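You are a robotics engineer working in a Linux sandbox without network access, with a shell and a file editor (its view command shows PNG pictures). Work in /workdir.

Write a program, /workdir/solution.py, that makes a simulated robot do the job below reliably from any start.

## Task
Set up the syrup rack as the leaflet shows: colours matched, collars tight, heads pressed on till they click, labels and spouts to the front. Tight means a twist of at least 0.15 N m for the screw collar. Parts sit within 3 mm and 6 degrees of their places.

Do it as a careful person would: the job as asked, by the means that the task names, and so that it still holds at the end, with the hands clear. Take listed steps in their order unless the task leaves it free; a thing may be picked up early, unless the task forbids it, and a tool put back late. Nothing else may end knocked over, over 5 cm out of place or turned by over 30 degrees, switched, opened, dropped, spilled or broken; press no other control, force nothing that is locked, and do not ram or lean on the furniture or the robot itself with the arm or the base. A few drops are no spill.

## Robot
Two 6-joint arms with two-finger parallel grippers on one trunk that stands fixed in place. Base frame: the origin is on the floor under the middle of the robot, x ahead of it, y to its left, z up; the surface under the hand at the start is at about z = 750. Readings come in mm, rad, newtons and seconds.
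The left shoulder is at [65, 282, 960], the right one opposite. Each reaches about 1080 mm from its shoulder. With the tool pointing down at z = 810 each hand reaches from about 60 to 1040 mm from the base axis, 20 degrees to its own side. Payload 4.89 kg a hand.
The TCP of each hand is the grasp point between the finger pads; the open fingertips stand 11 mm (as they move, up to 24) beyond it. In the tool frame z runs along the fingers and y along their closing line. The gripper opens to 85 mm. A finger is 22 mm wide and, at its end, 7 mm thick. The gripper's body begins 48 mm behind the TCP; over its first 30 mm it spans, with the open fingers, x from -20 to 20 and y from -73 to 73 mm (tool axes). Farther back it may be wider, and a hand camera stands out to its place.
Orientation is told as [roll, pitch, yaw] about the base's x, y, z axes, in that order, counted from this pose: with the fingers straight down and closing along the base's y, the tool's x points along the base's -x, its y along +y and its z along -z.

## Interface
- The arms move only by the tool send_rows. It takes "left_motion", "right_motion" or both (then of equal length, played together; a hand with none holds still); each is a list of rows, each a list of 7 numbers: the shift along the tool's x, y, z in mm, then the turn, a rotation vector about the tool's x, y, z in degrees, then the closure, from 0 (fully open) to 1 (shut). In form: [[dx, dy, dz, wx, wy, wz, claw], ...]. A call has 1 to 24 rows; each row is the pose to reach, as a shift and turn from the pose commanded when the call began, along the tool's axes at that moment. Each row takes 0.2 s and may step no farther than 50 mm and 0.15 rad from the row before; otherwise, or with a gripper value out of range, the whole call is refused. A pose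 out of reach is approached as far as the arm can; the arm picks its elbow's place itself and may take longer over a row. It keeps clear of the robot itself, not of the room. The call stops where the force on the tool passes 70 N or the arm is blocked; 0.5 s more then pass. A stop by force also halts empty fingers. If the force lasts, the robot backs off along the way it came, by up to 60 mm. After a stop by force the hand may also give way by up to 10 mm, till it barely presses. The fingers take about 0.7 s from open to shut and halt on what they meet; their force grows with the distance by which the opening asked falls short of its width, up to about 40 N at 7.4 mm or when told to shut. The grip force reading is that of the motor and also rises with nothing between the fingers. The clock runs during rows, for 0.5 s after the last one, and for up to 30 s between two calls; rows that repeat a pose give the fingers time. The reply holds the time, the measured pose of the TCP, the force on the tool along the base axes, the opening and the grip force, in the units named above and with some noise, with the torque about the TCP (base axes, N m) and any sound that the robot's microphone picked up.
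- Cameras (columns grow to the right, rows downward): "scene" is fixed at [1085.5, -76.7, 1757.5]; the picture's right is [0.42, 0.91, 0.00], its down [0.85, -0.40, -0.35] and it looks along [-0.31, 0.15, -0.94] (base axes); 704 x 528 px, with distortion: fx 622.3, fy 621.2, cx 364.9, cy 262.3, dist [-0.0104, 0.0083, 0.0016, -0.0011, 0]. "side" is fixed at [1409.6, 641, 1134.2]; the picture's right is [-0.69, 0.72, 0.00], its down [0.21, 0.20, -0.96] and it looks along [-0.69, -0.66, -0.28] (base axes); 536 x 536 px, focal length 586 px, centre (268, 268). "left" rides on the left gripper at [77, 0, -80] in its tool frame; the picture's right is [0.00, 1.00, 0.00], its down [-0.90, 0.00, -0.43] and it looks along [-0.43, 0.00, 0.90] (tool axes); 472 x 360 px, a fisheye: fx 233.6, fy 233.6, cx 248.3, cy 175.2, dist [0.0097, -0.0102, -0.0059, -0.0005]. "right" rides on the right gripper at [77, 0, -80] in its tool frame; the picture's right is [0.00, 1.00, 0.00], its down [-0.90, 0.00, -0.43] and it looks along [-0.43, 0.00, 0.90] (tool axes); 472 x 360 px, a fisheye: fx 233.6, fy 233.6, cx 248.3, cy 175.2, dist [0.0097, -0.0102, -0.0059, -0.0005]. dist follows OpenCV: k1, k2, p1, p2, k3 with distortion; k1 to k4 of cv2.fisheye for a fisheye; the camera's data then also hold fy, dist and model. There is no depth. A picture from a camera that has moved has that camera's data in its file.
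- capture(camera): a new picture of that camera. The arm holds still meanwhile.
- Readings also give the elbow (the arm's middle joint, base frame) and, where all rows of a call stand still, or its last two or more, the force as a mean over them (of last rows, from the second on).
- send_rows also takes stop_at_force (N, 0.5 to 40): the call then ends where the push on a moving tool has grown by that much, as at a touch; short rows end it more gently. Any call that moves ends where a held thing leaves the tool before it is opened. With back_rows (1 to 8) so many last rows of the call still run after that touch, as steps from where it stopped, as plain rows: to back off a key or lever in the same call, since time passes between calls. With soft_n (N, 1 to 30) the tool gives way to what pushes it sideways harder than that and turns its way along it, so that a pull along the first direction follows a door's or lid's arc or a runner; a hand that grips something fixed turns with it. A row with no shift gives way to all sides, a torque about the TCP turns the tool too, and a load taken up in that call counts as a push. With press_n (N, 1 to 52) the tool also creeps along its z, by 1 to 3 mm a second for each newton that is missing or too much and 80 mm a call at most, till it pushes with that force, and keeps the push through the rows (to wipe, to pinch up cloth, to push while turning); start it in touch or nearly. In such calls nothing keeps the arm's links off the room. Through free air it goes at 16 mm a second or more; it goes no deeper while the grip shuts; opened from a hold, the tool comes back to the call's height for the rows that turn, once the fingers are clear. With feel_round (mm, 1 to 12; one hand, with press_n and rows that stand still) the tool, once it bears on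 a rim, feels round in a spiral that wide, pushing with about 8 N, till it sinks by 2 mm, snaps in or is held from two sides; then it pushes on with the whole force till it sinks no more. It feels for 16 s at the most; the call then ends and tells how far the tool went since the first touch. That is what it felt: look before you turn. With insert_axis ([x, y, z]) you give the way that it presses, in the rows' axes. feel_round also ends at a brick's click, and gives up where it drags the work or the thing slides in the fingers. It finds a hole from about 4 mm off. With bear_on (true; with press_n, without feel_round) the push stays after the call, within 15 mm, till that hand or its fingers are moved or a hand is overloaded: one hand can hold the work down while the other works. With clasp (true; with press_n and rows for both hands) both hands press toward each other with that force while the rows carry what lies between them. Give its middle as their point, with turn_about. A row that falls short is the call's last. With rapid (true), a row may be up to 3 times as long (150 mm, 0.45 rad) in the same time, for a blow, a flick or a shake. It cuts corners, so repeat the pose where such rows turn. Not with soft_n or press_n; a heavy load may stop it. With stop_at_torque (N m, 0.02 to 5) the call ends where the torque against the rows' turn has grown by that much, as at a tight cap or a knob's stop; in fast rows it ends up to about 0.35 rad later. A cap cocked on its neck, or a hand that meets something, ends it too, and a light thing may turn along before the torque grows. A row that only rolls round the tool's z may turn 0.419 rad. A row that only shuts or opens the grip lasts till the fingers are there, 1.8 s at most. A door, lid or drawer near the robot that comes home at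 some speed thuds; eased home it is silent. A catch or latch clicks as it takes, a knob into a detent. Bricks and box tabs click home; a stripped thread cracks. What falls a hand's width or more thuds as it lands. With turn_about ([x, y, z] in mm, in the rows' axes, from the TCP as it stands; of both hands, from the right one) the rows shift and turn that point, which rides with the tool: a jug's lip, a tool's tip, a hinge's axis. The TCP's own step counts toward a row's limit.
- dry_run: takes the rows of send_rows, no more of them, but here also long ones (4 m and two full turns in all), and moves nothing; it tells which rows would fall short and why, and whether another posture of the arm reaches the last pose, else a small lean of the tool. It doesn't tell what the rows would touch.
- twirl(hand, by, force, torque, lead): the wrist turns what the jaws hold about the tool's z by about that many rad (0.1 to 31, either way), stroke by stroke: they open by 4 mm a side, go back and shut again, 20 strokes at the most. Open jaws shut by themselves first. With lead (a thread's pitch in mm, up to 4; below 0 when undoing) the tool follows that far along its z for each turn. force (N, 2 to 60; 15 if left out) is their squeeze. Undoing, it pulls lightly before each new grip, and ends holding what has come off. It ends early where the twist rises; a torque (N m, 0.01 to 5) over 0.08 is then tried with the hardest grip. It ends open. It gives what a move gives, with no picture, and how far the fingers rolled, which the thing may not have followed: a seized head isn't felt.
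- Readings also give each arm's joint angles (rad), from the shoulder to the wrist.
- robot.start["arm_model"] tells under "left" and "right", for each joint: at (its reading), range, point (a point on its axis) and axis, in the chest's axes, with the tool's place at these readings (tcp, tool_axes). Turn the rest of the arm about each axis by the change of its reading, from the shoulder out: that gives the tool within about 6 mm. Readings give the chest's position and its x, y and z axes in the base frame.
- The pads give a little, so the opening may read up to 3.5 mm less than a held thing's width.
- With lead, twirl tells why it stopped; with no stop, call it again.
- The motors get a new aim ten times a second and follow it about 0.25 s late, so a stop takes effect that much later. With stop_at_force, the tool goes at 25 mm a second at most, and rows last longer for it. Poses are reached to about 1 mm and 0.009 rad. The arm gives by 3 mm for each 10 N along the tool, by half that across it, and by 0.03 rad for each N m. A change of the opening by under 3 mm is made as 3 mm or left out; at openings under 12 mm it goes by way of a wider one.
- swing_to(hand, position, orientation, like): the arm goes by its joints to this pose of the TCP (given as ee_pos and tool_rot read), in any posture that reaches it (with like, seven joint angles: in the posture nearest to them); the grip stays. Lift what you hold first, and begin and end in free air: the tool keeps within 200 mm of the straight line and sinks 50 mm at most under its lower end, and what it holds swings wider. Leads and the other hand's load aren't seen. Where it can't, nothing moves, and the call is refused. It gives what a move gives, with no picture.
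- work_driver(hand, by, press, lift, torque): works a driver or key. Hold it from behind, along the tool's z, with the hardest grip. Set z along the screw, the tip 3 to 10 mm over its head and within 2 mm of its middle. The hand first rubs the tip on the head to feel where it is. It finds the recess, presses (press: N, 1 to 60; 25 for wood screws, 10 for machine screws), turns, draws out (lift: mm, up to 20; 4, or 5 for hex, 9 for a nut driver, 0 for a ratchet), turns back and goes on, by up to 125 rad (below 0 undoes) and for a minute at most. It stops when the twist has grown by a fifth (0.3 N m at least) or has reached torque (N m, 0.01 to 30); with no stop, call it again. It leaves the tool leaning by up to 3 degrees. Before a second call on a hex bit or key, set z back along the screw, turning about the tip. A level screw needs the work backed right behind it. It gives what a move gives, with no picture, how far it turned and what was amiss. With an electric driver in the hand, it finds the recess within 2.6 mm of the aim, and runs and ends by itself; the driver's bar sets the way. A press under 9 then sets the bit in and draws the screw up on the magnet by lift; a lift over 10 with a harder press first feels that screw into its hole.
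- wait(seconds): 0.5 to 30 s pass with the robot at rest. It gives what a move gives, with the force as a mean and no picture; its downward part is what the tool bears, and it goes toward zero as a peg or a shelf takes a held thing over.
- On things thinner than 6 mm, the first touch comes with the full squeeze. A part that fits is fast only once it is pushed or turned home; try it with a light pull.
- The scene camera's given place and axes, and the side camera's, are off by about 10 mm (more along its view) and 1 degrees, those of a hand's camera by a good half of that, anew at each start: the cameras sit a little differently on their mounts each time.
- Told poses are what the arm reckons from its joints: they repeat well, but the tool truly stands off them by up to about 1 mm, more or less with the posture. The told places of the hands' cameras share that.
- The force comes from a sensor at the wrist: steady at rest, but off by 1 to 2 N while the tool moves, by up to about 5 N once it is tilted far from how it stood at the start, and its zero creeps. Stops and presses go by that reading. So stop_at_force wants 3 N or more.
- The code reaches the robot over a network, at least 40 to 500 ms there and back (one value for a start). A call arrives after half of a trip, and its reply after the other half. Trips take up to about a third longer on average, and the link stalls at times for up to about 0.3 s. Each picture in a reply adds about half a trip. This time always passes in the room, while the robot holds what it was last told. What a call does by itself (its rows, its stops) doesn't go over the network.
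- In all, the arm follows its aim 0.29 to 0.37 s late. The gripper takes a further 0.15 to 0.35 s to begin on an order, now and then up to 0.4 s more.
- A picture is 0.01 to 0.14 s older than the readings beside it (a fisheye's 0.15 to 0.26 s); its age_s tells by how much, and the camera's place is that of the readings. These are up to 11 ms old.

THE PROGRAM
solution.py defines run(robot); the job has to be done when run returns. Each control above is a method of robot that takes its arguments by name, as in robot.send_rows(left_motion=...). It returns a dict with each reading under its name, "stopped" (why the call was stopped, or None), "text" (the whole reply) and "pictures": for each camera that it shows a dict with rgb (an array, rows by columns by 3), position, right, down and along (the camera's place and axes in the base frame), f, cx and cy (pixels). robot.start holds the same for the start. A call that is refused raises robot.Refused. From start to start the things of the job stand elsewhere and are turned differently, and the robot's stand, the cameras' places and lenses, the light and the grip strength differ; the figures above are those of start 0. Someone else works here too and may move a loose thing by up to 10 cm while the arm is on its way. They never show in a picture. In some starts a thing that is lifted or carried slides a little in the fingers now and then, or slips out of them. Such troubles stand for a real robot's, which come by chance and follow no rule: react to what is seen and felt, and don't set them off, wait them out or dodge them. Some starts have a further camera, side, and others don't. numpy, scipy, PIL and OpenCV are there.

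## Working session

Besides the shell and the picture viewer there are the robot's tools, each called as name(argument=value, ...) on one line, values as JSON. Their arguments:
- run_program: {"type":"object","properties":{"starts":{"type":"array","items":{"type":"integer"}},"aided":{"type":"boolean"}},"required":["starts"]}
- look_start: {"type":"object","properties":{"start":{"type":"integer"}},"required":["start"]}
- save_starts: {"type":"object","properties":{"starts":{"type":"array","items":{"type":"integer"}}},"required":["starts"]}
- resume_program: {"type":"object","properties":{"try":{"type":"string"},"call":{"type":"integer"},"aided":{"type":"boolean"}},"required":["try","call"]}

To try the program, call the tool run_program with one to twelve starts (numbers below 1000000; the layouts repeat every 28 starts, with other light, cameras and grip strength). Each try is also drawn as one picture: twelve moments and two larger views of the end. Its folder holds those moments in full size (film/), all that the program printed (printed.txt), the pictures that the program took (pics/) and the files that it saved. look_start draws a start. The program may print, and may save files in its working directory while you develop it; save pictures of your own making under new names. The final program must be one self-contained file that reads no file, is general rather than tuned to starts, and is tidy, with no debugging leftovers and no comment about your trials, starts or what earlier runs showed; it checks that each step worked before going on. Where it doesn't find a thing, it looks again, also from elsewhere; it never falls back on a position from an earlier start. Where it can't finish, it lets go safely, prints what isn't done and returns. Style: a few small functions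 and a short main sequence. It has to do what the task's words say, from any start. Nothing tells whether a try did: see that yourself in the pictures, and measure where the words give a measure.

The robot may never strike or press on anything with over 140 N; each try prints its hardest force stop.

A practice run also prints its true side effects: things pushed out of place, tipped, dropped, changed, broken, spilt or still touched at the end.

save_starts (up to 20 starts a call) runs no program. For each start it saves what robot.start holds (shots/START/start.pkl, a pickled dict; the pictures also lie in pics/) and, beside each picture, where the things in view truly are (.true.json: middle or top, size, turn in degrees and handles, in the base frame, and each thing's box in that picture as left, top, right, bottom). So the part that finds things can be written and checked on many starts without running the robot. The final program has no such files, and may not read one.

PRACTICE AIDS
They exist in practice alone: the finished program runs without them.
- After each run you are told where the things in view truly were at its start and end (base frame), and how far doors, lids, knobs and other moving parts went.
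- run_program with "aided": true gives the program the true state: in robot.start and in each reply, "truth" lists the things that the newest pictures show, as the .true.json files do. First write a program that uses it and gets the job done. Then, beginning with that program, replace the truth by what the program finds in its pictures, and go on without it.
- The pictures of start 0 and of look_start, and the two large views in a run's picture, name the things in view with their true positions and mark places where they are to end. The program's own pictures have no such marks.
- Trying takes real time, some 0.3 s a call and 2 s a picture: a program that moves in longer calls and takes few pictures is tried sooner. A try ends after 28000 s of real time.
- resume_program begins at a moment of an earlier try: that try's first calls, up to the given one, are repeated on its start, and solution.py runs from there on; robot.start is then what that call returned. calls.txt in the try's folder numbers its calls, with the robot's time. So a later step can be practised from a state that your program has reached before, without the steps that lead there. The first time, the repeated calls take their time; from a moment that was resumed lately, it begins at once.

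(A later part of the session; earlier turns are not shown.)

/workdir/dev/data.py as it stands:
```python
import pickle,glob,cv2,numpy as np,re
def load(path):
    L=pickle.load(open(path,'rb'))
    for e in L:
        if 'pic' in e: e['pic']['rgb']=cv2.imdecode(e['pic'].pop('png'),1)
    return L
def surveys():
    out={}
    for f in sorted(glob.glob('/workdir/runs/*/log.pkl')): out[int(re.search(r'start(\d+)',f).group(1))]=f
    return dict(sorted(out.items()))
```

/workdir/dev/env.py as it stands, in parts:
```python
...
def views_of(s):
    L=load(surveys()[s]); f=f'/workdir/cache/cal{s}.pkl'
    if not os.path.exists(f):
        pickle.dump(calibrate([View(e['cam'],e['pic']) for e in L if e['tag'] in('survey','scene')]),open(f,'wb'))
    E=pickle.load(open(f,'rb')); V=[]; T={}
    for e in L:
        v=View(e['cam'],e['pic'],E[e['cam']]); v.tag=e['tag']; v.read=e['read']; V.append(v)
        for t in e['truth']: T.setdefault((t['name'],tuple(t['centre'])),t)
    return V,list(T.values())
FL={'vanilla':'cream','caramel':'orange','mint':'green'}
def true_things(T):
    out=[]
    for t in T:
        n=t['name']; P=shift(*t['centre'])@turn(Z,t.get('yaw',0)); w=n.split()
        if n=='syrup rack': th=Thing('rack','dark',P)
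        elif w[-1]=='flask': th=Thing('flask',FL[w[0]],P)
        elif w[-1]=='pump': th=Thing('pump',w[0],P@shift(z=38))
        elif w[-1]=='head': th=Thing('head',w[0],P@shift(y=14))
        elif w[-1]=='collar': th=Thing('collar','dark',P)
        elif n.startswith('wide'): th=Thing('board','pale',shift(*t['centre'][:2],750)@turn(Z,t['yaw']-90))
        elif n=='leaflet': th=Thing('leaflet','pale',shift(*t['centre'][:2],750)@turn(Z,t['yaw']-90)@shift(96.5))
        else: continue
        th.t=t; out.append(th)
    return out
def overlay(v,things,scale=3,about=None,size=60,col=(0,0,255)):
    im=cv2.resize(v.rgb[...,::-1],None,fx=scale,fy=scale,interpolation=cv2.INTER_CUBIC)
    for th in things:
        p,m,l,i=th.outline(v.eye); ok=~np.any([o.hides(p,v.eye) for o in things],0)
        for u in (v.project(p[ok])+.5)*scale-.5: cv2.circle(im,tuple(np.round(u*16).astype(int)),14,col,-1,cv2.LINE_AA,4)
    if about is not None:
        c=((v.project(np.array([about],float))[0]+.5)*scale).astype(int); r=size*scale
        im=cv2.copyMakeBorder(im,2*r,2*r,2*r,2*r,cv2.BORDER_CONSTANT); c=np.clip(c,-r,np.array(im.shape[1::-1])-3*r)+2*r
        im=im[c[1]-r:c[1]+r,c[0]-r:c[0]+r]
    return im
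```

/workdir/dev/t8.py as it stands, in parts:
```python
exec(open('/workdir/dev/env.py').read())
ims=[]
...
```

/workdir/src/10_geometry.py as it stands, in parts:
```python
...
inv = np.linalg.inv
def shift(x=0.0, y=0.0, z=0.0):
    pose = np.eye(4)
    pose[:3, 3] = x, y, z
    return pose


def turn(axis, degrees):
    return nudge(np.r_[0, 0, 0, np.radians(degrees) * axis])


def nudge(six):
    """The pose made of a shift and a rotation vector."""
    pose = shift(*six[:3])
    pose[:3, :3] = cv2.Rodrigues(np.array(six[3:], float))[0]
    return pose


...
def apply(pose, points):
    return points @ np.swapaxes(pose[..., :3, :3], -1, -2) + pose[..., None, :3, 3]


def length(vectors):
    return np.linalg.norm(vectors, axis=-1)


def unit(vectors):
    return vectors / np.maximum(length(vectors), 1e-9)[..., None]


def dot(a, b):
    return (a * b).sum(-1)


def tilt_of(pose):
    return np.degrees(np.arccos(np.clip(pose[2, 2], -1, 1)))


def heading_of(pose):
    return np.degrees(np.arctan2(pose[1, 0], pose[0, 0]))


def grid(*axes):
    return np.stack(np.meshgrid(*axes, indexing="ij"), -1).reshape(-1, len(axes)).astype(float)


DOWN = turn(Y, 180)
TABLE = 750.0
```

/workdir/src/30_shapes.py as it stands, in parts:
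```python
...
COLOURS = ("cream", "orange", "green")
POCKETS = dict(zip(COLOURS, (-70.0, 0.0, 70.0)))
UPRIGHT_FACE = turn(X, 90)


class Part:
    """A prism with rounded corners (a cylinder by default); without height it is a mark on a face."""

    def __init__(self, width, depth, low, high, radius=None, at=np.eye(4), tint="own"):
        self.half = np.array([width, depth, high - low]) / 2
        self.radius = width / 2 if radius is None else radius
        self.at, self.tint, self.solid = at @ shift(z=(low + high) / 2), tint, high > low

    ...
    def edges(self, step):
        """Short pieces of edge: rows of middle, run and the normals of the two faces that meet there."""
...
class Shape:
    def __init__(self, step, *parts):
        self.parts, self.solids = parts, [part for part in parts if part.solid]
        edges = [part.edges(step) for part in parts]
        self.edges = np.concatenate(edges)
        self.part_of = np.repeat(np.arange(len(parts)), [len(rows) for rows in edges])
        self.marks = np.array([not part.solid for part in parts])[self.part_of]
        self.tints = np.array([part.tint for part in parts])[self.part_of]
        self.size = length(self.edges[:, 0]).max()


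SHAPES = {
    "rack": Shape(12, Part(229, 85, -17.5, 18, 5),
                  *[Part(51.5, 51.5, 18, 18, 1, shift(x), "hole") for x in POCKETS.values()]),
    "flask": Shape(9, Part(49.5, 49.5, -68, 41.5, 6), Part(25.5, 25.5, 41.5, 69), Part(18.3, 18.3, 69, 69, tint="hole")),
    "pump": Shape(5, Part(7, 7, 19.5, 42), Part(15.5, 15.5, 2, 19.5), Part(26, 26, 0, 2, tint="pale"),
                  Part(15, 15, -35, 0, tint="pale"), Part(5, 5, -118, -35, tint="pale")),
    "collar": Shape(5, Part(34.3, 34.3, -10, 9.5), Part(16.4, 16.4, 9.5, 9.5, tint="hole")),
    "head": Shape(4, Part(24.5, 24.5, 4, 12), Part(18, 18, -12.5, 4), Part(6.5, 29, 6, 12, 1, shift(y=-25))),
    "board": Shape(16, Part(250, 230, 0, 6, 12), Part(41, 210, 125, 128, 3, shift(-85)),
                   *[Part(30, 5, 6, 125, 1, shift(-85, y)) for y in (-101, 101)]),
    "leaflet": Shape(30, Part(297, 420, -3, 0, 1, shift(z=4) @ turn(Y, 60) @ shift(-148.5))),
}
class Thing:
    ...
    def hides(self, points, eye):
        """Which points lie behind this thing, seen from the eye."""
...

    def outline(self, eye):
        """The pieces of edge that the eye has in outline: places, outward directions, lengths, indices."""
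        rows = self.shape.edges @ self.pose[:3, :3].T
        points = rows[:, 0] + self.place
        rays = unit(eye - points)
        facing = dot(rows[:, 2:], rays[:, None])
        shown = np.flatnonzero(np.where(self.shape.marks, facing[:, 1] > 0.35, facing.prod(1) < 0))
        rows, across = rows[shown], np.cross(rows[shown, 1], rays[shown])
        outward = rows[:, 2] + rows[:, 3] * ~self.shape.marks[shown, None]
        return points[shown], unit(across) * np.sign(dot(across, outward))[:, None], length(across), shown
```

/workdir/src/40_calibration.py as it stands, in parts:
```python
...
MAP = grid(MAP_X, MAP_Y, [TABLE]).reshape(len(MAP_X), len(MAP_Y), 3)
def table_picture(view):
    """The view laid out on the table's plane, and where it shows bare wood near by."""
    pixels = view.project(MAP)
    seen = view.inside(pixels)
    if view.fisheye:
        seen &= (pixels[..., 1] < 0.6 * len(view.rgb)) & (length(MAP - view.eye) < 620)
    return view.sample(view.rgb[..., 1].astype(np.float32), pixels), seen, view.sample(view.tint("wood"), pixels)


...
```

View /workdir/view/a.png

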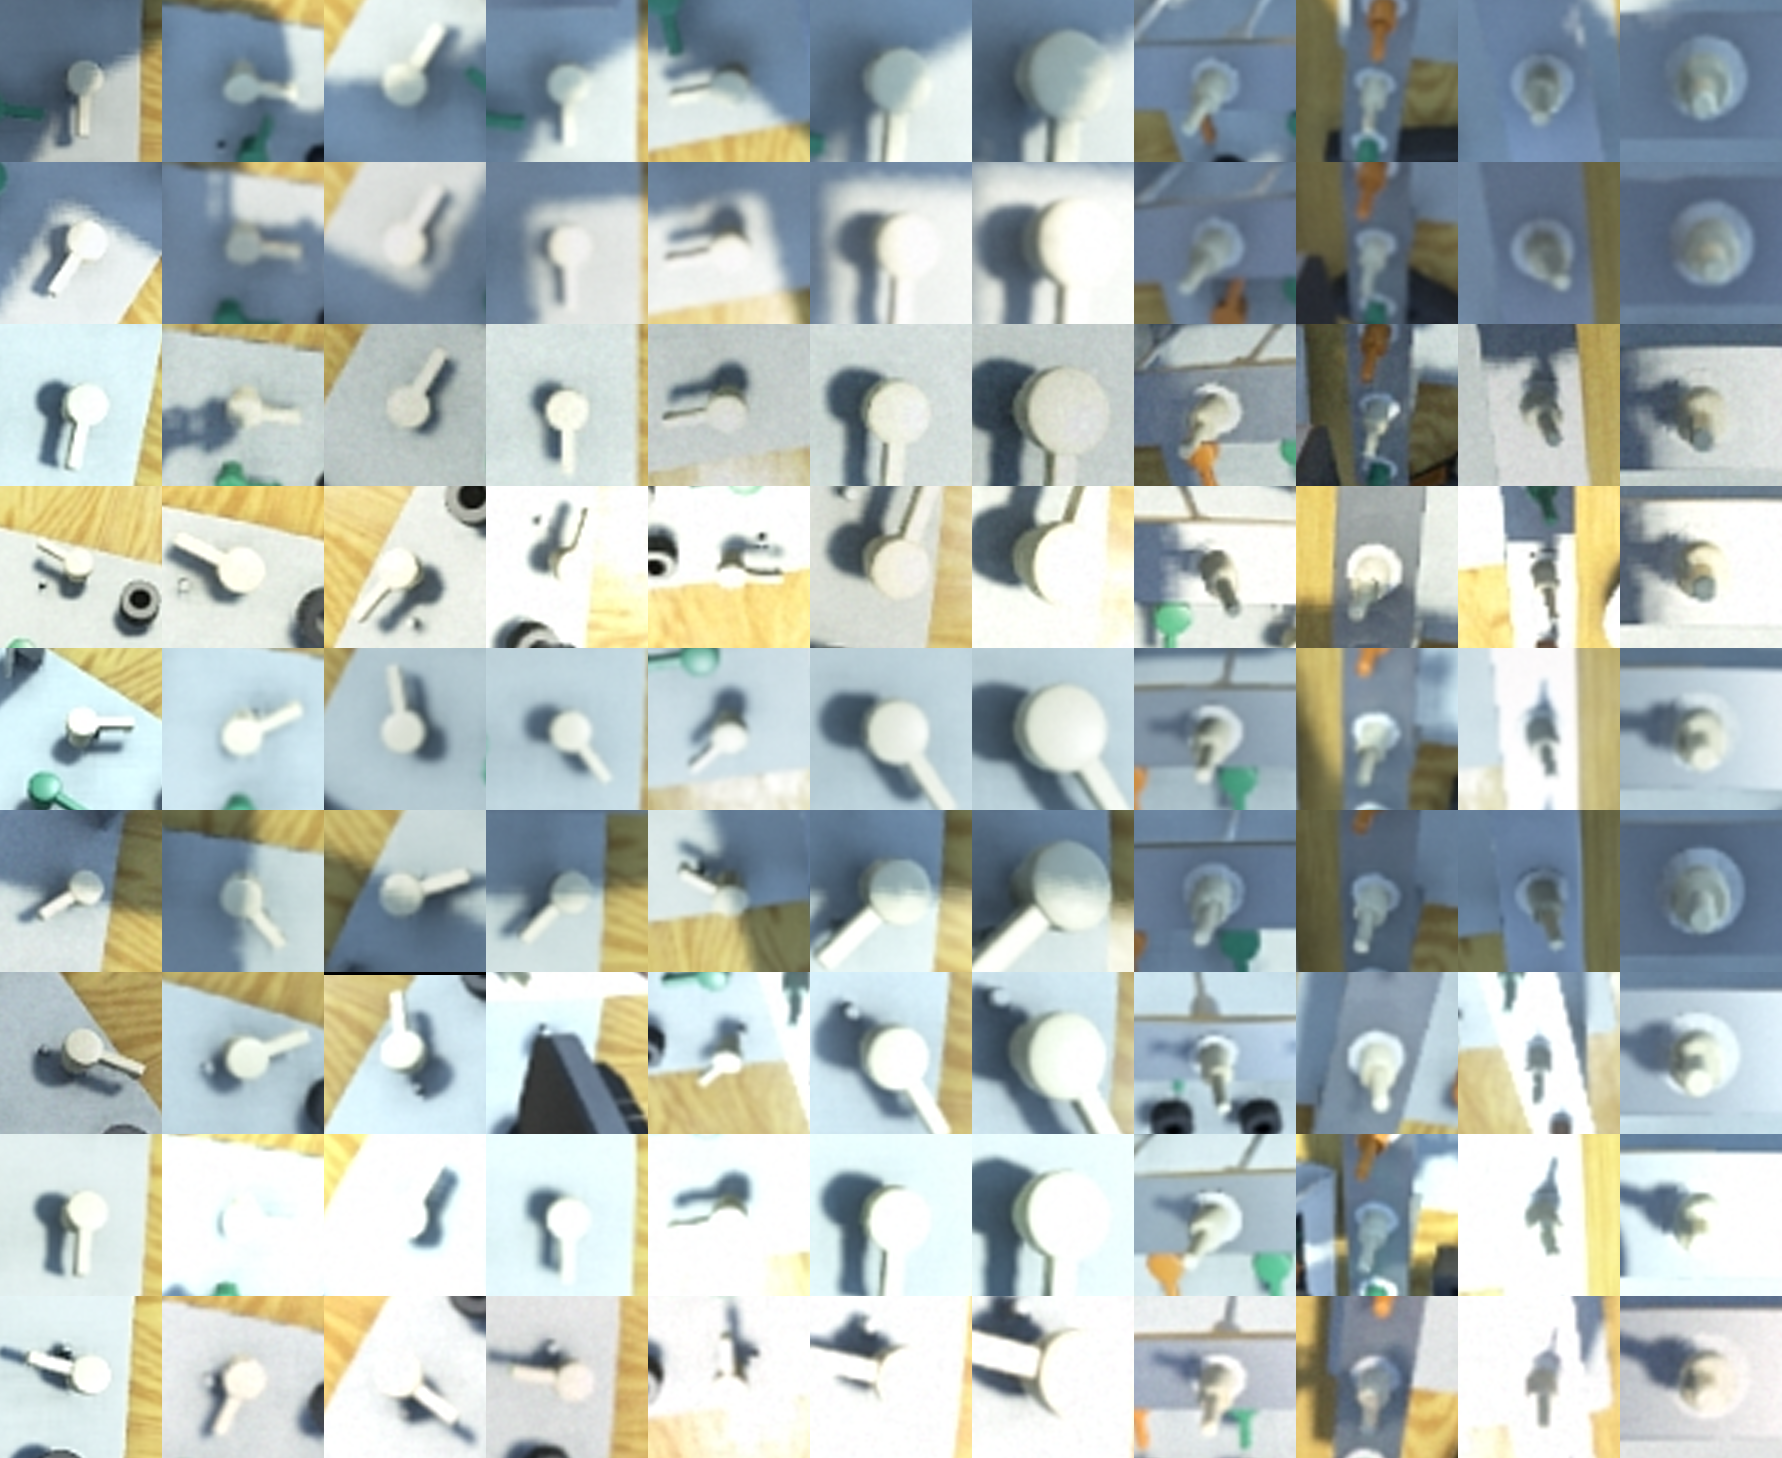

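```bash
cd /workdir && cat > src/35_body.py <<'E'

# ---------------------------------------------------------------- the arms' joints and bulk

SIDES = {"right": np.array([1, 1, 1]), "left": np.array([1, -1, 1])}  # the left arm is the right one's mirror image
ARM_BASE = np.array([60, -420, 960])
UPPER_ARM, FOREARM, WRIST_ASIDE, WRIST, TOOL = 425, 392, 134, 100, 242
JOINT_RANGE = np.array([(-2.8, 2.8), (-1.5, 1.85), (0.16, 2.7), (-1.05, 4.6), (0.4, 2.75), (-2.95, 2.95)])


def outward_and_aside(heading):
    cos, sin = np.cos(heading), np.sin(heading)
    return cos * X + sin * Y, cos * Y - sin * X


def forward(side, joints):
    """The tool's pose, and a chain of points from the elbow to the wrist."""
    heading, shoulder, elbow, first, second, roll = np.moveaxis(joints[..., None], -2, 0)
    out, aside = outward_and_aside(heading)
    bend = ARM_BASE + UPPER_ARM * (np.sin(shoulder) * out + np.cos(shoulder) * Z)
    end = bend + FOREARM * (np.sin(shoulder + elbow) * out + np.cos(shoulder + elbow) * Z)
    link = np.cos(shoulder + elbow - first) * out - np.sin(shoulder + elbow - first) * Z
    wrist = end + WRIST_ASIDE * aside + WRIST * link
    z = np.cos(second) * aside + np.sin(second) * np.cross(aside, link)
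    x = -np.cos(roll) * link - np.sin(roll) * np.cross(z, link)
    x, z, place = (vector * SIDES[side] for vector in (x, z, wrist + TOOL * z))
    pose = np.tile(np.eye(4), (*joints.shape[:-1], 1, 1))
    pose[..., :3, :] = np.stack([x, np.cross(z, x), z, place], -1)
    chain = [bend + share * (end - bend) for share in np.linspace(0, 1, 7)]
    chain += [end + WRIST_ASIDE / 2 * aside, end + WRIST_ASIDE * aside, wrist]
    return pose, np.stack(chain, -2) * SIDES[side]


def backward(side, pose):
    """The joint angles for a pose of the tool, elbow up; nan where it is out of reach."""
    x, _, z, place = np.moveaxis(pose[..., :3, :] * SIDES[side][:, None], -1, 0)
    wrist = place - TOOL * z - ARM_BASE
    with np.errstate(invalid="ignore"):
        heading = np.arctan2(wrist[..., 1], wrist[..., 0]) - np.arcsin(WRIST_ASIDE / length(wrist[..., :2]))
        out, aside = outward_and_aside(heading[..., None])
        link = unit(np.cross(z, aside))
        end = wrist - WRIST * link - WRIST_ASIDE * aside
        elbow = np.arccos((dot(end, end) - UPPER_ARM ** 2 - FOREARM ** 2) / (2 * UPPER_ARM * FOREARM))
    shoulder = (np.arctan2(dot(end, out), end[..., 2])
                - np.arctan2(FOREARM * np.sin(elbow), UPPER_ARM + FOREARM * np.cos(elbow)))
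    first = shoulder + elbow - np.arctan2(-link[..., 2], dot(link, out))
    roll = np.arctan2(dot(np.cross(x, link), z), -dot(link, x))
    return np.stack([heading, shoulder, elbow, first, np.arccos(np.clip(dot(z, aside), -1, 1)), roll], -1)


def joint_room(joints):
    """How far (rad) the nearest joint is from the end of its range; negative where the pose can't be had."""
    return np.nan_to_num(np.minimum(joints - JOINT_RANGE[:, 0], JOINT_RANGE[:, 1] - joints).min(-1), nan=-1)


def finger_balls(opening):
    """Balls (x, y, z, radius in the tool's frame) that fill the fingers and their links."""
    half = opening / 2
    tip = np.sqrt(57.5 ** 2 - (half - 5.7) ** 2) - 33
    balls = [(x, half + 4, tip - back, 4) for x in (-7, 0, 7) for back in (4, 11, 18, 25, 32)]
    for x in (-6, 6):
        balls += [(x, half + 9, tip - 43, 9), (x, half + 21, tip - 51, 10), (x, half / 2 + 40, tip / 2 - 62, 13),
                  (x * 1.5, half / 2 + 11, tip / 2 - 58, 11), (x, 55 + half / 8, -64 - half / 2, 15)]
    return np.concatenate([balls, np.array(balls) * [1, -1, 1, 1]])


PALM_BALLS = np.array([(0, y, -68, 20) for y in (-24, 0, 24)] + [(0, 0, z, 44) for z in (-115, -145, -175, -205)])
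CAMERA_BALLS = np.array([(77, -14, -90, 26), (77, 14, -90, 26), (50, 0, -112, 26)])


def body_balls(side, joints, opening, extra=CAMERA_BALLS):
    """Middles and radii of balls that fill the arm from the elbow on."""
    pose, chain = forward(side, joints)
    hand = np.concatenate([finger_balls(opening), PALM_BALLS, extra])
    return np.concatenate([apply(pose, hand[:, :3]), chain], -2), np.r_[hand[:, 3], np.full(chain.shape[-2], 62)]


def tool_pose(side, reply):
    pose = shift(*reply[side + "_ee_pos"])
    pose[:3, :3] = Rotation.from_euler("xyz", reply[side + "_tool_rot"]).as_matrix()
    return pose @ DOWN


def robot_balls(reply):
    both = [body_balls(side, backward(side, tool_pose(side, reply)), reply[side + "_gripper_width"]) for side in SIDES]
    return [np.concatenate(column) for column in zip(*both)]
E
cat > src/20_camera.py <<'E'

# ---------------------------------------------------------------- pictures

# Ranges of log red/green, log green/blue and log brightness, each less that of the table's wood in the shade.
TINTS = {
    "wood": ((-0.08, 0.10), (-0.12, 0.2), (-0.8, 1.2)),
    "cream": ((-0.19, 0.0), (-0.43, -0.27), (-0.25, 2)),
    "orange": ((0.16, 0.5), (-0.25, 0.6), (-1.0, 1.2)),
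    "green": ((-1.3, -0.38), (-0.45, 0.05), (-1.0, 1.2)),
    "dark": ((-0.32, -0.04), (-0.7, -0.33), (-4, 0.1)),
    "pale": ((-0.3, 0.0), (-0.64, -0.3), (-0.25, 2)),
}


class View:
    """One picture with its camera model; the balls are the robot, which hides a part of it."""

    def __init__(self, camera, picture, balls, error):
        self.camera, self.rgb = camera, np.ascontiguousarray(picture["rgb"])
        self.told = shift(*picture["position"])
        self.told[:3, :3] = np.array([picture["right"], picture["down"], picture["along"]]).T
        self.focal = np.array([picture["f"], picture.get("fy", picture["f"])])
        self.middle = np.array([picture["cx"], picture["cy"]])
        self.fisheye = picture.get("model") == "fisheye"
        self.dist = np.array(picture.get("dist", np.zeros(5)), float)
        self.correct(error)
        self.open = self.open_part(*balls)
        self.smooth = cv2.GaussianBlur(self.rgb.astype(np.float32), (0, 0), 0.7)
        red, green, blue = np.moveaxis(np.log(self.smooth + 6), -1, 0)
        hues = np.stack([red - green, green - blue, green], -1)
        self.hues, self.tints = hues - self.wood_hue(hues), {}

    def correct(self, error):
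        self.pose = self.told @ nudge(error)
        self.eye = self.pose[:3, 3]

    def project(self, points):
        x, y, z = np.moveaxis(((points - self.eye) @ self.pose[:3, :3]).astype(np.float32), -1, 0)
        if self.fisheye:
            off = np.maximum(np.hypot(x, y), 1e-6)
            angle = np.minimum(np.arctan2(off, z), 1.4)
            gain = angle * np.polyval(np.float32([*self.dist[3::-1], 1]), angle * angle) / off
            return np.stack([x * gain, y * gain], -1) * self.focal + self.middle
        k1, k2, p1, p2, k3 = self.dist
        x, y = x / np.maximum(z, 1), y / np.maximum(z, 1)
        r2 = x * x + y * y
        gain = np.polyval([k3, k2, k1, 1], r2)
        bent = np.stack([x * gain + 2 * p1 * x * y + p2 * (r2 + 2 * x * x),
                         y * gain + p1 * (r2 + 2 * y * y) + 2 * p2 * x * y], -1)
        return bent * self.focal + self.middle

    def sample(self, image, pixels):
        flat = np.asarray(pixels, np.float32).reshape(-1, 2)
        padded = np.pad(flat, ((0, 512 - len(flat) % 512), (0, 0))).reshape(-1, 512, 2)
        values = cv2.remap(image, padded, None, cv2.INTER_LINEAR, borderMode=cv2.BORDER_REPLICATE)
        return values.reshape(-1, *image.shape[2:])[:len(flat)].reshape(*pixels.shape[:-1], *image.shape[2:])

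    def open_part(self, middles, radii):
        rows, columns = self.rgb.shape[:2]
        mask = np.zeros((rows, columns), np.uint8)
        cv2.circle(mask, self.middle.astype(int), int(self.focal[0]), 1, -1)
        ranges = length(middles - self.eye)
        for pixel, radius, away in zip(self.project(middles), radii, ranges):
            if away > 1.5 * radius and np.abs(pixel).max() < 2000:
                cv2.circle(mask, pixel.astype(int), int(3 + 1.1 * self.focal[0] * np.arcsin(radius / away)), 0, -1)
        return cv2.rectangle(mask, (0, 0), (columns - 1, rows - 1), 0, 6)

    def shows(self, pixels):
        return self.sample(self.open, pixels) > 0

    def pixel_size(self, points):
        return length(points - self.eye) / self.focal[0]

    def wood_hue(self, hues):
        """The colour of the table's wood in the shade, which is the yardstick for all others."""
        pixels = self.project(grid(np.arange(450, 950, 6), np.arange(-600, 600, 6), [TABLE]))
        found = self.sample(hues, pixels[self.shows(pixels)])
        found = found[(np.abs(found[:, 0] - 0.06) < 0.13) & (np.abs(found[:, 1] - 0.44) < 0.16) & (found[:, 2] > 3.6)]
        if len(found) < 30:
            return np.float32([0.06, 0.4, 4.8])
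        return np.median(found[found[:, 2] < np.percentile(found[:, 2], 15) + 0.35], 0)

    def tint(self, name):
        """For each pixel, from 0 to 1, how well it goes with that colour."""
        if name not in self.tints:
            low, high = np.float32(TINTS[name]).T
            beyond = np.maximum(np.maximum(low - self.hues, self.hues - high), 0) / np.float32([0.05, 0.05, 0.2])
            self.tints[name] = np.exp(-dot(beyond, beyond) / 2)
        return self.tints[name]
E
python3 - <<'E'
s=open('src/40_calibration.py').read()
s=s.replace('seen = view.inside(pixels)','seen = view.shows(pixels)').replace('''    if view.fisheye:
        seen &= (pixels[..., 1] < 0.6 * len(view.rgb)) & (length(MAP - view.eye) < 620)
''','').replace('seen = view.shows(pixels)','seen = view.shows(pixels) & (view.pixel_size(MAP) < 2.65)')
open('src/40_calibration.py','w').write(s)
s=open('src/30_shapes.py').read()
a=s.index('    def outline(self, eye):')
s=s[:a].rstrip()+'\n'
s=s.replace('''        self.size = length(self.edges[:, 0]).max()
''','''        self.size = length(self.edges[:, 0]).max()

    def outline(self, poses, eye, every=1):
        """The pieces of edge that the eye has in outline: which pose, which piece, place, outward way, length."""
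        middles, _, sides, ups = np.moveaxis(self.edges, 1, 0)
        eyes = ((eye - poses[:, :3, 3])[:, None] @ poses[:, :3, :3])[:, 0]
        first, second = eyes @ sides.T - dot(middles, sides), eyes @ ups.T - dot(middles, ups)
        shown = np.where(self.marks, second > 0.35 * length(eyes)[:, None], first * second < 0)
        which, piece = (indices[::every] for indices in np.nonzero(shown))
        across = np.cross(self.edges[piece, 1], unit(eyes[which] - middles[piece]))
        outward = unit(across) * np.sign(dot(across, np.where(self.marks[:, None], -sides, sides + ups)[piece]))[:, None]
        turned = np.stack([middles[piece], outward], 1) @ np.swapaxes(poses[which, :3, :3], 1, 2)
        return which, piece, turned[:, 0] + poses[which, :3, 3], turned[:, 1], length(across)
''')
s=s.replace('''        self.part_of = np.repeat(np.arange(len(parts)), [len(rows) for rows in edges])
        self.marks = np.array([not part.solid for part in parts])[self.part_of]
        self.tints = np.array([part.tint for part in parts])[self.part_of]
''','''        counts = [len(rows) for rows in edges]
        self.marks = np.repeat([not part.solid for part in parts], counts)
        self.pale = np.repeat([part.pale for part in parts], counts)
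''').replace('tint="own"','pale=False').replace('self.at, self.tint, self.solid = at @ shift(z=(low + high) / 2), tint, high > low','self.at, self.pale, self.solid = at @ shift(z=(low + high) / 2), pale, high > low')
s=s.replace(', "hole")',')').replace(', tint="hole"','').replace('tint="pale"','pale=True').replace('UPRIGHT_FACE = turn(X, 90)\n','')
s=s.replace("        self.parts, self.solids = parts, [part for part in parts if part.solid]\n","        self.solids = [part for part in parts if part.solid]\n")
open('src/30_shapes.py','w').write(s)
s=open('dev/env.py').read()
s=s.replace("View(e['cam'],e['pic'])","View(e['cam'],e['pic'],robot_balls(e['read']),np.zeros(6))").replace("View(e['cam'],e['pic'],E[e['cam']])","View(e['cam'],e['pic'],robot_balls(e['read']),E[e['cam']])")
s=s.replace("p,m,l,i=th.outline(v.eye)","_,_,p,m,l=th.shape.outline(th.pose[None],v.eye)")
open('dev/env.py','w').write(s)
E
cat > src/45_finding.py <<'E'

# ---------------------------------------------------------------- finding things by their outlines

FREE = np.array([20, 20, 20, 0.4, 0.4, 0.4])  # how far a fit may shift (mm) and turn (rad) a thing, by base axis
STANDING = np.array([20, 20, 0.02, 1e-4, 1e-4, 0.4])


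def hidden(points, view, things):
    return np.any([np.zeros(len(points), bool)] + [thing.hides(points, view.eye) for thing in things], 0)


def own_colour(thing, view, pixels, piece):
    own = view.sample(view.tint(thing.colour), pixels)
    pale = thing.shape.pale[piece]
    if pale.any():
        own[pale] = view.sample(view.tint("pale"), pixels[pale])
    return own


def rate(thing, poses, views, others, slack=0.0, every=1):
    """For each pose, from 0 to 1: how much of the thing's outline the views show, to within the slack (mm)."""
    total, weight = np.zeros(len(poses)), np.full(len(poses), 0.3 * thing.shape.size)
    for view in views:
        which, piece, points, outward, spans = thing.shape.outline(poses, view.eye, every)
        if len(poses) == 1:
            clear = ~hidden(points, view, [thing.at(poses[0])] + others)
        else:
            clear = ~hidden(poses[:, :3, 3], view, others)[which]
        size = view.pixel_size(points)
        step = outward * np.maximum(slack, 1.5 * size)[:, None]
        inner, outer = view.project(points - step), view.project(points + step)
        change = (view.sample(view.hues, inner) - view.sample(view.hues, outer)) / [0.06, 0.08, 0.1]
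        change = dot(change, change)
        counts = every * spans / np.maximum(size, 1) ** 2 * (clear & view.shows(inner) & view.shows(outer))
        total += np.bincount(which, counts * own_colour(thing, view, inner, piece) * change / (1 + change), len(poses))
        weight += np.bincount(which, counts, len(poses))
    return total / weight


def find_edges(thing, view, others, reach):
    """For the pieces of the outline: place, outward way, how far out (mm) the picture has an edge, and weight."""
    _, piece, points, outward, spans = thing.shape.outline(thing.pose[None], view.eye)
    pixels, size = view.project(points), view.pixel_size(points)
    keep = view.shows(pixels) & ~hidden(points, view, [thing] + others)
    piece, points, outward, spans, pixels, size = (a[keep] for a in (piece, points, outward, spans, pixels, size))
    reach = np.hypot(reach / size, 1.0)[:, None]
    steps = np.arange(-(np.ceil(4 * reach.max(initial=1)) + 5), np.ceil(4 * reach.max(initial=1)) + 6) / 2
    lines = pixels[:, None] + steps[:, None] * (view.project(points + outward * size[:, None]) - pixels)[:, None]
    colours, own = view.sample(view.smooth, lines), own_colour(thing, view, lines, piece)
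    change = colours[:, 5:-3] - colours[:, 3:-5]
    sharp = length(change - 0.5 * change.mean(-1, keepdims=True))
    contrast = sharp / (20 + colours[:, 4:-4].mean(-1))
    peaks = (sharp >= np.roll(sharp, 1, 1)) & (sharp > np.roll(sharp, -1, 1))
    peaks[:, [0, -1]] = False
    merit = peaks * contrast / (contrast + 0.08) * (0.15 + own[:, :-8]) * (1 - 0.4 * own[:, 8:])
    best, rows = np.clip((merit * np.exp(-(steps[4:-4] / reach) ** 2 / 2)).argmax(1), 1, len(steps) - 10), np.arange(len(points))
    before, at, after = (sharp[rows, best + k] for k in (-1, 0, 1))
    offsets = steps[4:-4][best] + np.clip((after - before) / (4 * np.maximum(2 * at - before - after, 1e-6)), -0.25, 0.25)
    return points, outward, offsets * size, size, merit[rows, best] * spans / size


def fit(thing, pose, views, others, freedom, reach=4.0, axes=np.eye(3)):
    """The pose near the given one at which the thing's outline lies best on the pictures' edges."""
    moved, centre, both = np.zeros(6), shift(*pose[:3, 3]), np.kron(np.eye(2), axes)
    for share in (1, 1, 0.7, 0.5, 0.3, 0.2, 0.1, 0.1):
        now = thing.at(centre @ nudge(both @ moved) @ inv(centre) @ pose)
        points, outward, offsets, size, weights = map(np.concatenate, zip(*[
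            find_edges(now, view, others, reach * share) for view in views]))
        slopes = np.c_[outward, np.cross(points - now.place, outward)] @ both * freedom
        doubt, step = np.hypot(0.6 * size, reach * share / 2), np.zeros(6)
        for _ in range(4):
            trust = 0.2 * weights / (doubt ** 2 + (offsets - slopes @ step) ** 2)
            step = np.linalg.solve(slopes.T @ (slopes * trust[:, None]) + np.eye(6),
                                   slopes.T @ (trust * offsets) - moved / freedom)
        moved += step * freedom
    return centre @ nudge(both @ moved) @ inv(centre) @ pose


def coloured_at(thing, points, views, others):
    """In what share of the views that see them these points have the thing's colour."""
    total, count = np.zeros(len(points)), np.full(len(points), 0.3)
    for view in views:
        pixels = view.project(points)
        seen = view.shows(pixels) & ~hidden(points, view, others)
        total, count = total + seen * view.sample(view.tint(thing.colour), pixels), count + seen
    return total / count


def spread_out(poses, scores, apart, count):
    """Indices of the best poses, no two of them alike."""
    chosen = []
    for k in np.argsort(-scores)[:600]:
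        if len(chosen) < count and all(length(poses[k, :3, 3] - poses[j, :3, 3]) > apart
                                       or length(poses[k, :3, 2] - poses[j, :3, 2]) > 0.6 for j in chosen):
            chosen.append(k)
    return chosen


def search(thing, rests, spots, views, others, step, freedom):
    """The best pose and its rating, out of each way of resting at each spot (x, y, height of the support)."""
    heights = np.unique(np.round(rests[:, 2, 3] / step) * step)
    shares = np.array([coloured_at(thing, spots + height * Z, views, others) for height in heights])
    shares = shares[np.abs(rests[:, 2, 3, None] - heights).argmin(1)]
    rest, spot = np.unravel_index(np.argsort(-shares, axis=None)[:12000], shares.shape)
    keep = shares[rest, spot] >= 0.6 * shares.max()
    poses = rests[rest[keep]]
    poses[:, :3, 3] += spots[spot[keep]]
    scores = np.concatenate([rate(thing, some, views, others, 0.7 * step, 3)
                             for some in np.array_split(poses, len(poses) // 2000 + 1)])
    fits = [fit(thing, poses[k], views, others, freedom, step) for k in spread_out(poses, scores, 1.5 * step, 6)]
    ratings = [rate(thing, pose[None], views, others)[0] for pose in fits]
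    return fits[np.argmax(ratings)], max(ratings)


def resting(shape, turns):
    """Those turns, each lifted so that the shape just touches the level zero."""
    return np.array([shift(z=-apply(pose, shape.edges[:, 0])[:, 2].min()) @ pose for pose in turns])
E
cat > dev/t11.py <<'E'
exec(open('/workdir/dev/env.py').read())
rng=np.random.default_rng(0); R={}
for s in list(surveys())[int(sys.argv[1])::2]:
    V,T=views_of(s); TH=true_things(T); n=len(V)
    SV=[v for v in V if v.tag in('scene','survey')]
    for th in TH:
        if th.kind=='flask' and th.t['tilt']: continue
        o=[t for t in TH if t is not th and not(t.kind=='flask' and t.t['tilt'])]
        sets={'survey':SV}
        if th.kind in('head','collar'): sets['one']=[V[-2]]
        if th.kind=='pump': sets['one']=[V[-3]]
        if th.kind=='flask': sets['one']=[v for v in V if FL.get(v.tag.split()[0])==th.colour]
        if th.kind=='rack': sets['one']=[v for v in V if v.tag=='syrup rack']
        for k,vs in sets.items():
            if not vs: continue
            P=shift(*rng.normal(0,1.5,2))@th.pose@turn(Z,rng.normal(0,3 if th.kind in('head','flask') else .7)); t=time.time()
            P=fit(th,P,vs,o,STANDING); dt=time.time()-t
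            d=P[:3,3]-th.place; a=heading_of(inv(th.pose)@P) if th.kind not in('pump','collar') else 0
            R.setdefault((th.kind,th.colour,k),[]).append((s,*d[:2],a,rate(th,P[None],vs,o)[0],dt))
pickle.dump(R,open(f'cache/r{sys.argv[1]}.pkl','wb'))
E
cat > dev/t11b.py <<'E'
import pickle,numpy as np
np.set_printoptions(precision=2,suppress=True,linewidth=200)
R={}
for i in (0,1):
    for k,v in pickle.load(open(f'/workdir/cache/r{i}.pkl','rb')).items(): R.setdefault(k,[]).extend(v)
for k in sorted(R):
    a=np.array(R[k]); e=np.hypot(a[:,1],a[:,2])
    print(*k,len(a),'mean',a[:,1:4].mean(0),'sd',a[:,1:4].std(0),'max %.1f(s%d) %.1fdeg'%(e.max(),a[e.argmax(),0],abs(a[:,3]).max()),'rate %.2f(s%d) %.2f'%(a[:,4].min(),a[a[:,4].argmin(),0],np.median(a[:,4])),'t%.2f'%a[:,5].mean())
E
cat > dev/par.sh <<'E'
#!/bin/bash
cd /workdir; export OMP_NUM_THREADS=1 OPENBLAS_NUM_THREADS=1; f=$1; shift
python3 $f 0 "$@" > /tmp/a.txt 2>&1 & python3 $f 1 "$@" > /tmp/b.txt 2>&1; wait; cat /tmp/a.txt /tmp/b.txt | tr -s ' '
E
chmod +x dev/par.sh; rm cache/cal*; dev/par.sh dev/t11.py | tail; python3 dev/t11b.py | tr -s ' '
```

```text
board pale survey 25 mean [-0.16 0.23 -0.02] sd [0.72 1. 0.06] max 2.2(s4) 0.2deg rate 0.70(s26) 0.83 t0.29
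collar dark one 75 mean [-0.09 0.23 0. ] sd [0.84 1.05 0. ] max 3.0(s4) 0.0deg rate 0.61(s8) 0.92 t0.02
collar dark survey 75 mean [-0.22 -0.09 0. ] sd [0.71 0.91 0. ] max 2.2(s14) 0.0deg rate 0.56(s8) 0.93 t0.20
flask cream one 20 mean [-0.61 0.25 -0.44] sd [0.73 0.74 1.28] max 2.0(s2) 3.8deg rate 0.66(s11) 0.73 t0.03
flask cream survey 20 mean [-0.23 0.26 -0.19] sd [0.65 0.63 0.58] max 1.8(s2) 1.7deg rate 0.74(s7) 0.79 t0.32
flask green one 16 mean [-0.8 0.4 -0.25] sd [0.58 0.75 0.99] max 2.2(s2) 2.5deg rate 0.62(s8) 0.72 t0.03
flask green survey 16 mean [-0.23 0.43 -0.22] sd [0.58 0.75 0.58] max 1.7(s2) 1.3deg rate 0.64(s23) 0.75 t0.32
flask orange one 16 mean [-0.23 0.15 -0.55] sd [0.69 0.65 2.73] max 1.7(s9) 6.1deg rate 0.54(s13) 0.58 t0.03
flask orange survey 16 mean [-0.03 0.38 -0.1 ] sd [0.72 0.72 1.32] max 1.8(s9) 2.7deg rate 0.59(s21) 0.66 t0.32
head cream one 25 mean [-0.06 0.71 -0.52] sd [0.95 1.75 3.08] max 4.8(s26) 12.3deg rate 0.38(s26) 0.70 t0.03
head cream survey 25 mean [-0.26 0.57 -0.28] sd [0.83 1.04 2.78] max 2.9(s26) 13.2deg rate 0.43(s25) 0.75 t0.22
head green one 25 mean [-0.27 0.41 -0.27] sd [0.82 1.15 0.8 ] max 2.9(s5) 2.2deg rate 0.75(s5) 0.84 t0.02
head green survey 25 mean [-0.5 -0.19 -0.47] sd [0.76 1.13 0.81] max 2.7(s14) 2.1deg rate 0.53(s26) 0.88 t0.22
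head orange one 25 mean [-0.19 0.51 0.34] sd [0.82 1. 0.34] max 2.8(s4) 0.8deg rate 0.75(s26) 0.82 t0.03
head orange survey 25 mean [-0.37 -0.04 -0.31] sd [0.68 1. 0.46] max 2.2(s14) 1.4deg rate 0.57(s8) 0.74 t0.22
leaflet pale survey 25 mean [-0. 0.07 0.05] sd [0.73 1.03 0.23] max 2.4(s26) 0.5deg rate 0.75(s0) 0.86 t0.20
pump cream one 25 mean [-0.14 0.22 0. ] sd [1.54 1.73 0. ] max 9.3(s25) 0.0deg rate 0.33(s26) 0.63 t0.03
pump cream survey 25 mean [-0.28 0.06 0. ] sd [0.76 1. 0. ] max 2.1(s4) 0.0deg rate 0.57(s25) 0.71 t0.35
pump green one 25 mean [0.02 0.31 0. ] sd [0.74 0.89 0. ] max 2.1(s4) 0.0deg rate 0.64(s25) 0.68 t0.03
pump green survey 25 mean [-0.27 -0.11 0. ] sd [0.69 0.93 0. ] max 2.1(s14) 0.0deg rate 0.52(s26) 0.77 t0.29
pump orange one 25 mean [-0.04 0.25 0. ] sd [1.23 1.84 0. ] max 6.7(s11) 0.0deg rate 0.15(s25) 0.53 t0.03
pump orange survey 25 mean [-0.27 0. 0. ] sd [0.79 1.03 0. ] max 2.0(s4) 0.0deg rate 0.54(s8) 0.67 t0.29
rack dark one 25 mean [-0.46 0.22 0.02] sd [0.71 0.7 0.31] max 2.1(s2) 0.6deg rate 0.55(s22) 0.88 t0.03
rack dark survey 25 mean [-0.46 0. 0.04] sd [0.56 0.86 0.3 ] max 2.0(s14) 0.7deg rate 0.63(s22) 0.90 t0.35
```

```bash
cd /workdir && python3 - <<'E'
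s=open('src/30_shapes.py').read()
s=s.replace('''    "pump": Shape(5, Part(7, 7, 19.5, 42), Part(15.5, 15.5, 2, 19.5), Part(26, 26, 0, 2, pale=True),
                  Part(15, 15, -35, 0, pale=True), Part(5, 5, -118, -35, pale=True)),
''','''    "pump": Shape(5, Part(7, 7, 9.5, 32), Part(15.5, 15.5, -8, 9.5), Part(26, 26, -10, -8, pale=True),
                  Part(15, 15, -45, -10, pale=True), Part(5, 5, -128, -45, pale=True)),
''').replace("Part(297, 420, -3, 0, 1, shift(z=4) @ turn(Y, 60) @ shift(-148.5))","Part(300, 420, -3, 0, 1, turn(Y, 60))")
s=s.replace('''Part(250, 230, 0, 6, 12), Part(41, 210, 125, 128, 3, shift(-85)),
                   *[Part(30, 5, 6, 125, 1, shift(-85, y)) for y in (-101, 101)]),''','''Part(250, 230, -6, 0, 12), Part(41, 210, 119, 122, 3, shift(-85)),
                   *[Part(30, 5, 0, 119, 1, shift(-85, y)) for y in (-101, 101)]),''')
open('src/30_shapes.py','w').write(s)
s=open('dev/env.py').read()
s=s.replace("P@shift(z=38)","P@shift(z=48)").replace("Thing('board','pale',shift(*t['centre'][:2],750)","Thing('board','pale',shift(*t['centre'][:2],756)").replace("@shift(96.5))","@shift(96.5-74,0,132.6))")
open('dev/env.py','w').write(s)
E
cat > src/50_scene.py <<'E'

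# ---------------------------------------------------------------- what stands where

REGION = (420, 1020), (-640, 640)
STAND_HOLES = grid([-85], [-72, 0, 72], [4])  # in the board's frame: where the tips of the pumps hang
SURE = 0.42  # the rating from which a thing counts as seen


def turns(headings, tilts=(0,), rolls=(0,)):
    return [turn(Z, a) @ turn(Y, b) @ turn(Z, c) for a, b, c in itertools.product(headings, tilts, rolls)]


def circle(step):
    return range(0, 360, step)


STANDS = {"leaflet": turns(range(-30, 31, 6)), "board": turns(range(-30, 31, 6)), "rack": turns(range(0, 180, 8)),
          "flask": turns(range(0, 90, 15)), "pump": turns([0]), "collar": turns([0]), "head": turns(circle(15))}
TIPPED = {"flask": turns(circle(15), (90, 72), (0, 45)) + turns(circle(20), (15, 35, 55), (0, 45))}
STEPS = {"leaflet": 20, "board": 14, "rack": 10, "flask": 10, "pump": 3, "collar": 4, "head": 3.5}


class Scene:
    def __init__(self):
        self.leaflet, self.board, self.rack = Thing("leaflet", "pale"), Thing("board", "pale"), Thing("rack", "dark")
        self.flasks, self.pumps, self.heads = ({colour: Thing(kind, colour) for colour in COLOURS[::-1]}
                                               for kind in ("flask", "pump", "head"))
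        self.collars = {colour: Thing("collar", "dark") for colour in COLOURS}
        self.things = [self.leaflet, self.board, self.rack]
        for group in (self.flasks, self.pumps, self.collars, self.heads):
            self.things += group.values()

    def besides(self, *these):
        return [thing for thing in self.things if thing.pose is not None and thing not in these]

    def find(self, thing, views):
        others, step = self.besides(thing), STEPS[thing.kind]
        spots = grid(*[np.arange(*span, step) for span in REGION], [TABLE])
        if thing.kind == "pump":
            spots = apply(self.board.pose, STAND_HOLES)
        if thing.kind in ("collar", "head"):
            spots = apply(self.board.pose, grid(np.arange(-60, 120, step), np.arange(-110, 110, step), [0]))
        rests = resting(thing.shape, STANDS[thing.kind] + TIPPED.get(thing.kind, []))
        return search(thing, rests, spots, views, others, step, FREE if thing.kind == "flask" else STANDING)
E
cat > dev/t12.py <<'E'
exec(open('/workdir/dev/env.py').read())
for s in ([int(a) for a in sys.argv[2:]] or list(surveys()))[int(sys.argv[1])::2]:
    V,T=views_of(s); TH=true_things(T); SV=[v for v in V if v.tag in('scene','survey')]; S=Scene(); out=[]; t0=time.time()
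    for th in S.things:
        t=time.time(); th.pose,r=S.find(th,SV)
        tr=min([o for o in TH if (o.kind,o.colour)==(th.kind,th.colour)],key=lambda o:length(o.place-th.place))
        e=length(tr.place-th.place); per={'flask':90,'rack':180}.get(th.kind,360)
        a=(heading_of(inv(tr.pose)@th.pose)+per/2)%per-per/2 if th.kind not in('pump','collar') else 0
        if th.kind=='flask':
            if tr.t['tilt']: a=0; e=min(e,length(th.place-tr.place)); 
            a=np.hypot(a,tilt_of(th.pose)-tr.t['tilt'])
        bad=e>4 or abs(a)>5
        out.append('%s%d'%(th.kind[0],100*r)+('[%s %.0f %.0f]'%(th.colour,e,a) if bad else ''))
    print(s,*out,'%.0fs'%(time.time()-t0),flush=True); pickle.dump([t.pose for t in S.things],open(f'cache/found{s}.pkl','wb'))
E
dev/par.sh dev/t12.py
```

```text
0 l78 b84 r87 f74 f52[orange 57 9] f76 p76 p66 p71 c95 c94 c93 h89 h70 h79 37s
2 l87 b84 r90 f74 f65 f79 p78 p69 p73 c93 c93 c91 h91 h76 h78 34s
4 l89 b81 r90 f69 f69 f79 p78 p68 p71 c96 c96 c84 h89 h74 h63[cream 85 -61] 36s
6 l89 b76 r90 f80 f72 f83 p74 p58 p67 c84 c78 c77[dark 9 0] h69 h76 h62[cream 1 -15] 37s
8 l88 b83 r90 f72 f63 f77 p77 p53 p65 c76 c76[dark 10 0] c61[dark 10 0] h57 h57 h64[cream 2 29] 35s
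10 l81 b84 r89 f60 f44[orange 367 92] f82 p80 p68 p76 c91 c91 c88 h90 h68 h78 35s
12 l84 b83 r89 f68 f45[orange 247 104] f89 p75 p63 p70 c96 c96 c95 h89 h69 h72 37s
14 l82 b83 r87 f71 f70 f89 p77 p66 p71 c95 c94 c94 h90 h74 h81 35s
16 l88 b83 r90 f77 f68 f82 p77 p70 p71 c95 c94 c94 h88 h76 h72[cream 1 -15] 38s
20 l87 b85 r89 f63 f69 f81 p79 p73 p72 c96 c96 c95 h92 h81 h80 34s
22 l86 b82 r63 f65 f80 f81 p61 p55 p63 c90 c90 c89 h76 h62 h75 37s
25 l85 b70 r86 f71 f78 f78 p57 p57 p57 c75 c73 c68 h58 h60 h51[cream 139 155] 36s
27 l90 b84 r92 f81 f84 f79 p78 p64 p75 c94 c77[dark 8 0] c75 h67 h75 h62[cream 144 99] 37s
1 l90 b83 r89 f74 f68 f81 p78 p69 p73 c96 c95 c95 h91 h78 h81 35s
3 l88 b81 r91 f70 f83 f79 p77 p69 p70 c96 c94 c92 h87 h71 h69[cream 1 -14] 38s
5 l88 b81 r89 f76 f74 f80 p76 p58 p72 c96 c96 c95 h69 h72 h78 36s
7 l82 b75 r81 f61 f65 f75 p69 p58 p65 c84 c83 c76 h76 h56 h68 37s
9 l91 b82 r90 f76 f72 f78 p78 p68 p70 c92 c89 c88 h90 h76 h79 34s
11 l89 b81 r77 f73 f69 f77 p60 p57 p65 c86 c85 c84 h71 h60 h69 37s
13 l88 b82 r88 f76 f69 f79 p75 p67 p71 c95 c94 c94 h85 h70 h69[cream 1 -12] 37s
15 l88 b82 r85 f75 f72 f88 p78 p69 p71 c95 c94 c94 h91 h77 h82 34s
19 l84 b79 r85 f73 f69 f77 p76 p72 p72 c86 c86 c86 h86 h72 h75 38s
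21 l84 b80 r88 f63 f62 f77 p78 p72 p71 c93 c93 c92 h86 h69 h78 38s
23 l86 b82 r86 f65 f81 f76 p75 p66 p70 c93 c93 c92 h89 h69 h76 36s
26 l80 b69 r65 f81 f44[orange 431 13] f76 p51 p59 p58 c79 c76 c72 h52 h68 h58[cream 59 22] 37s
```

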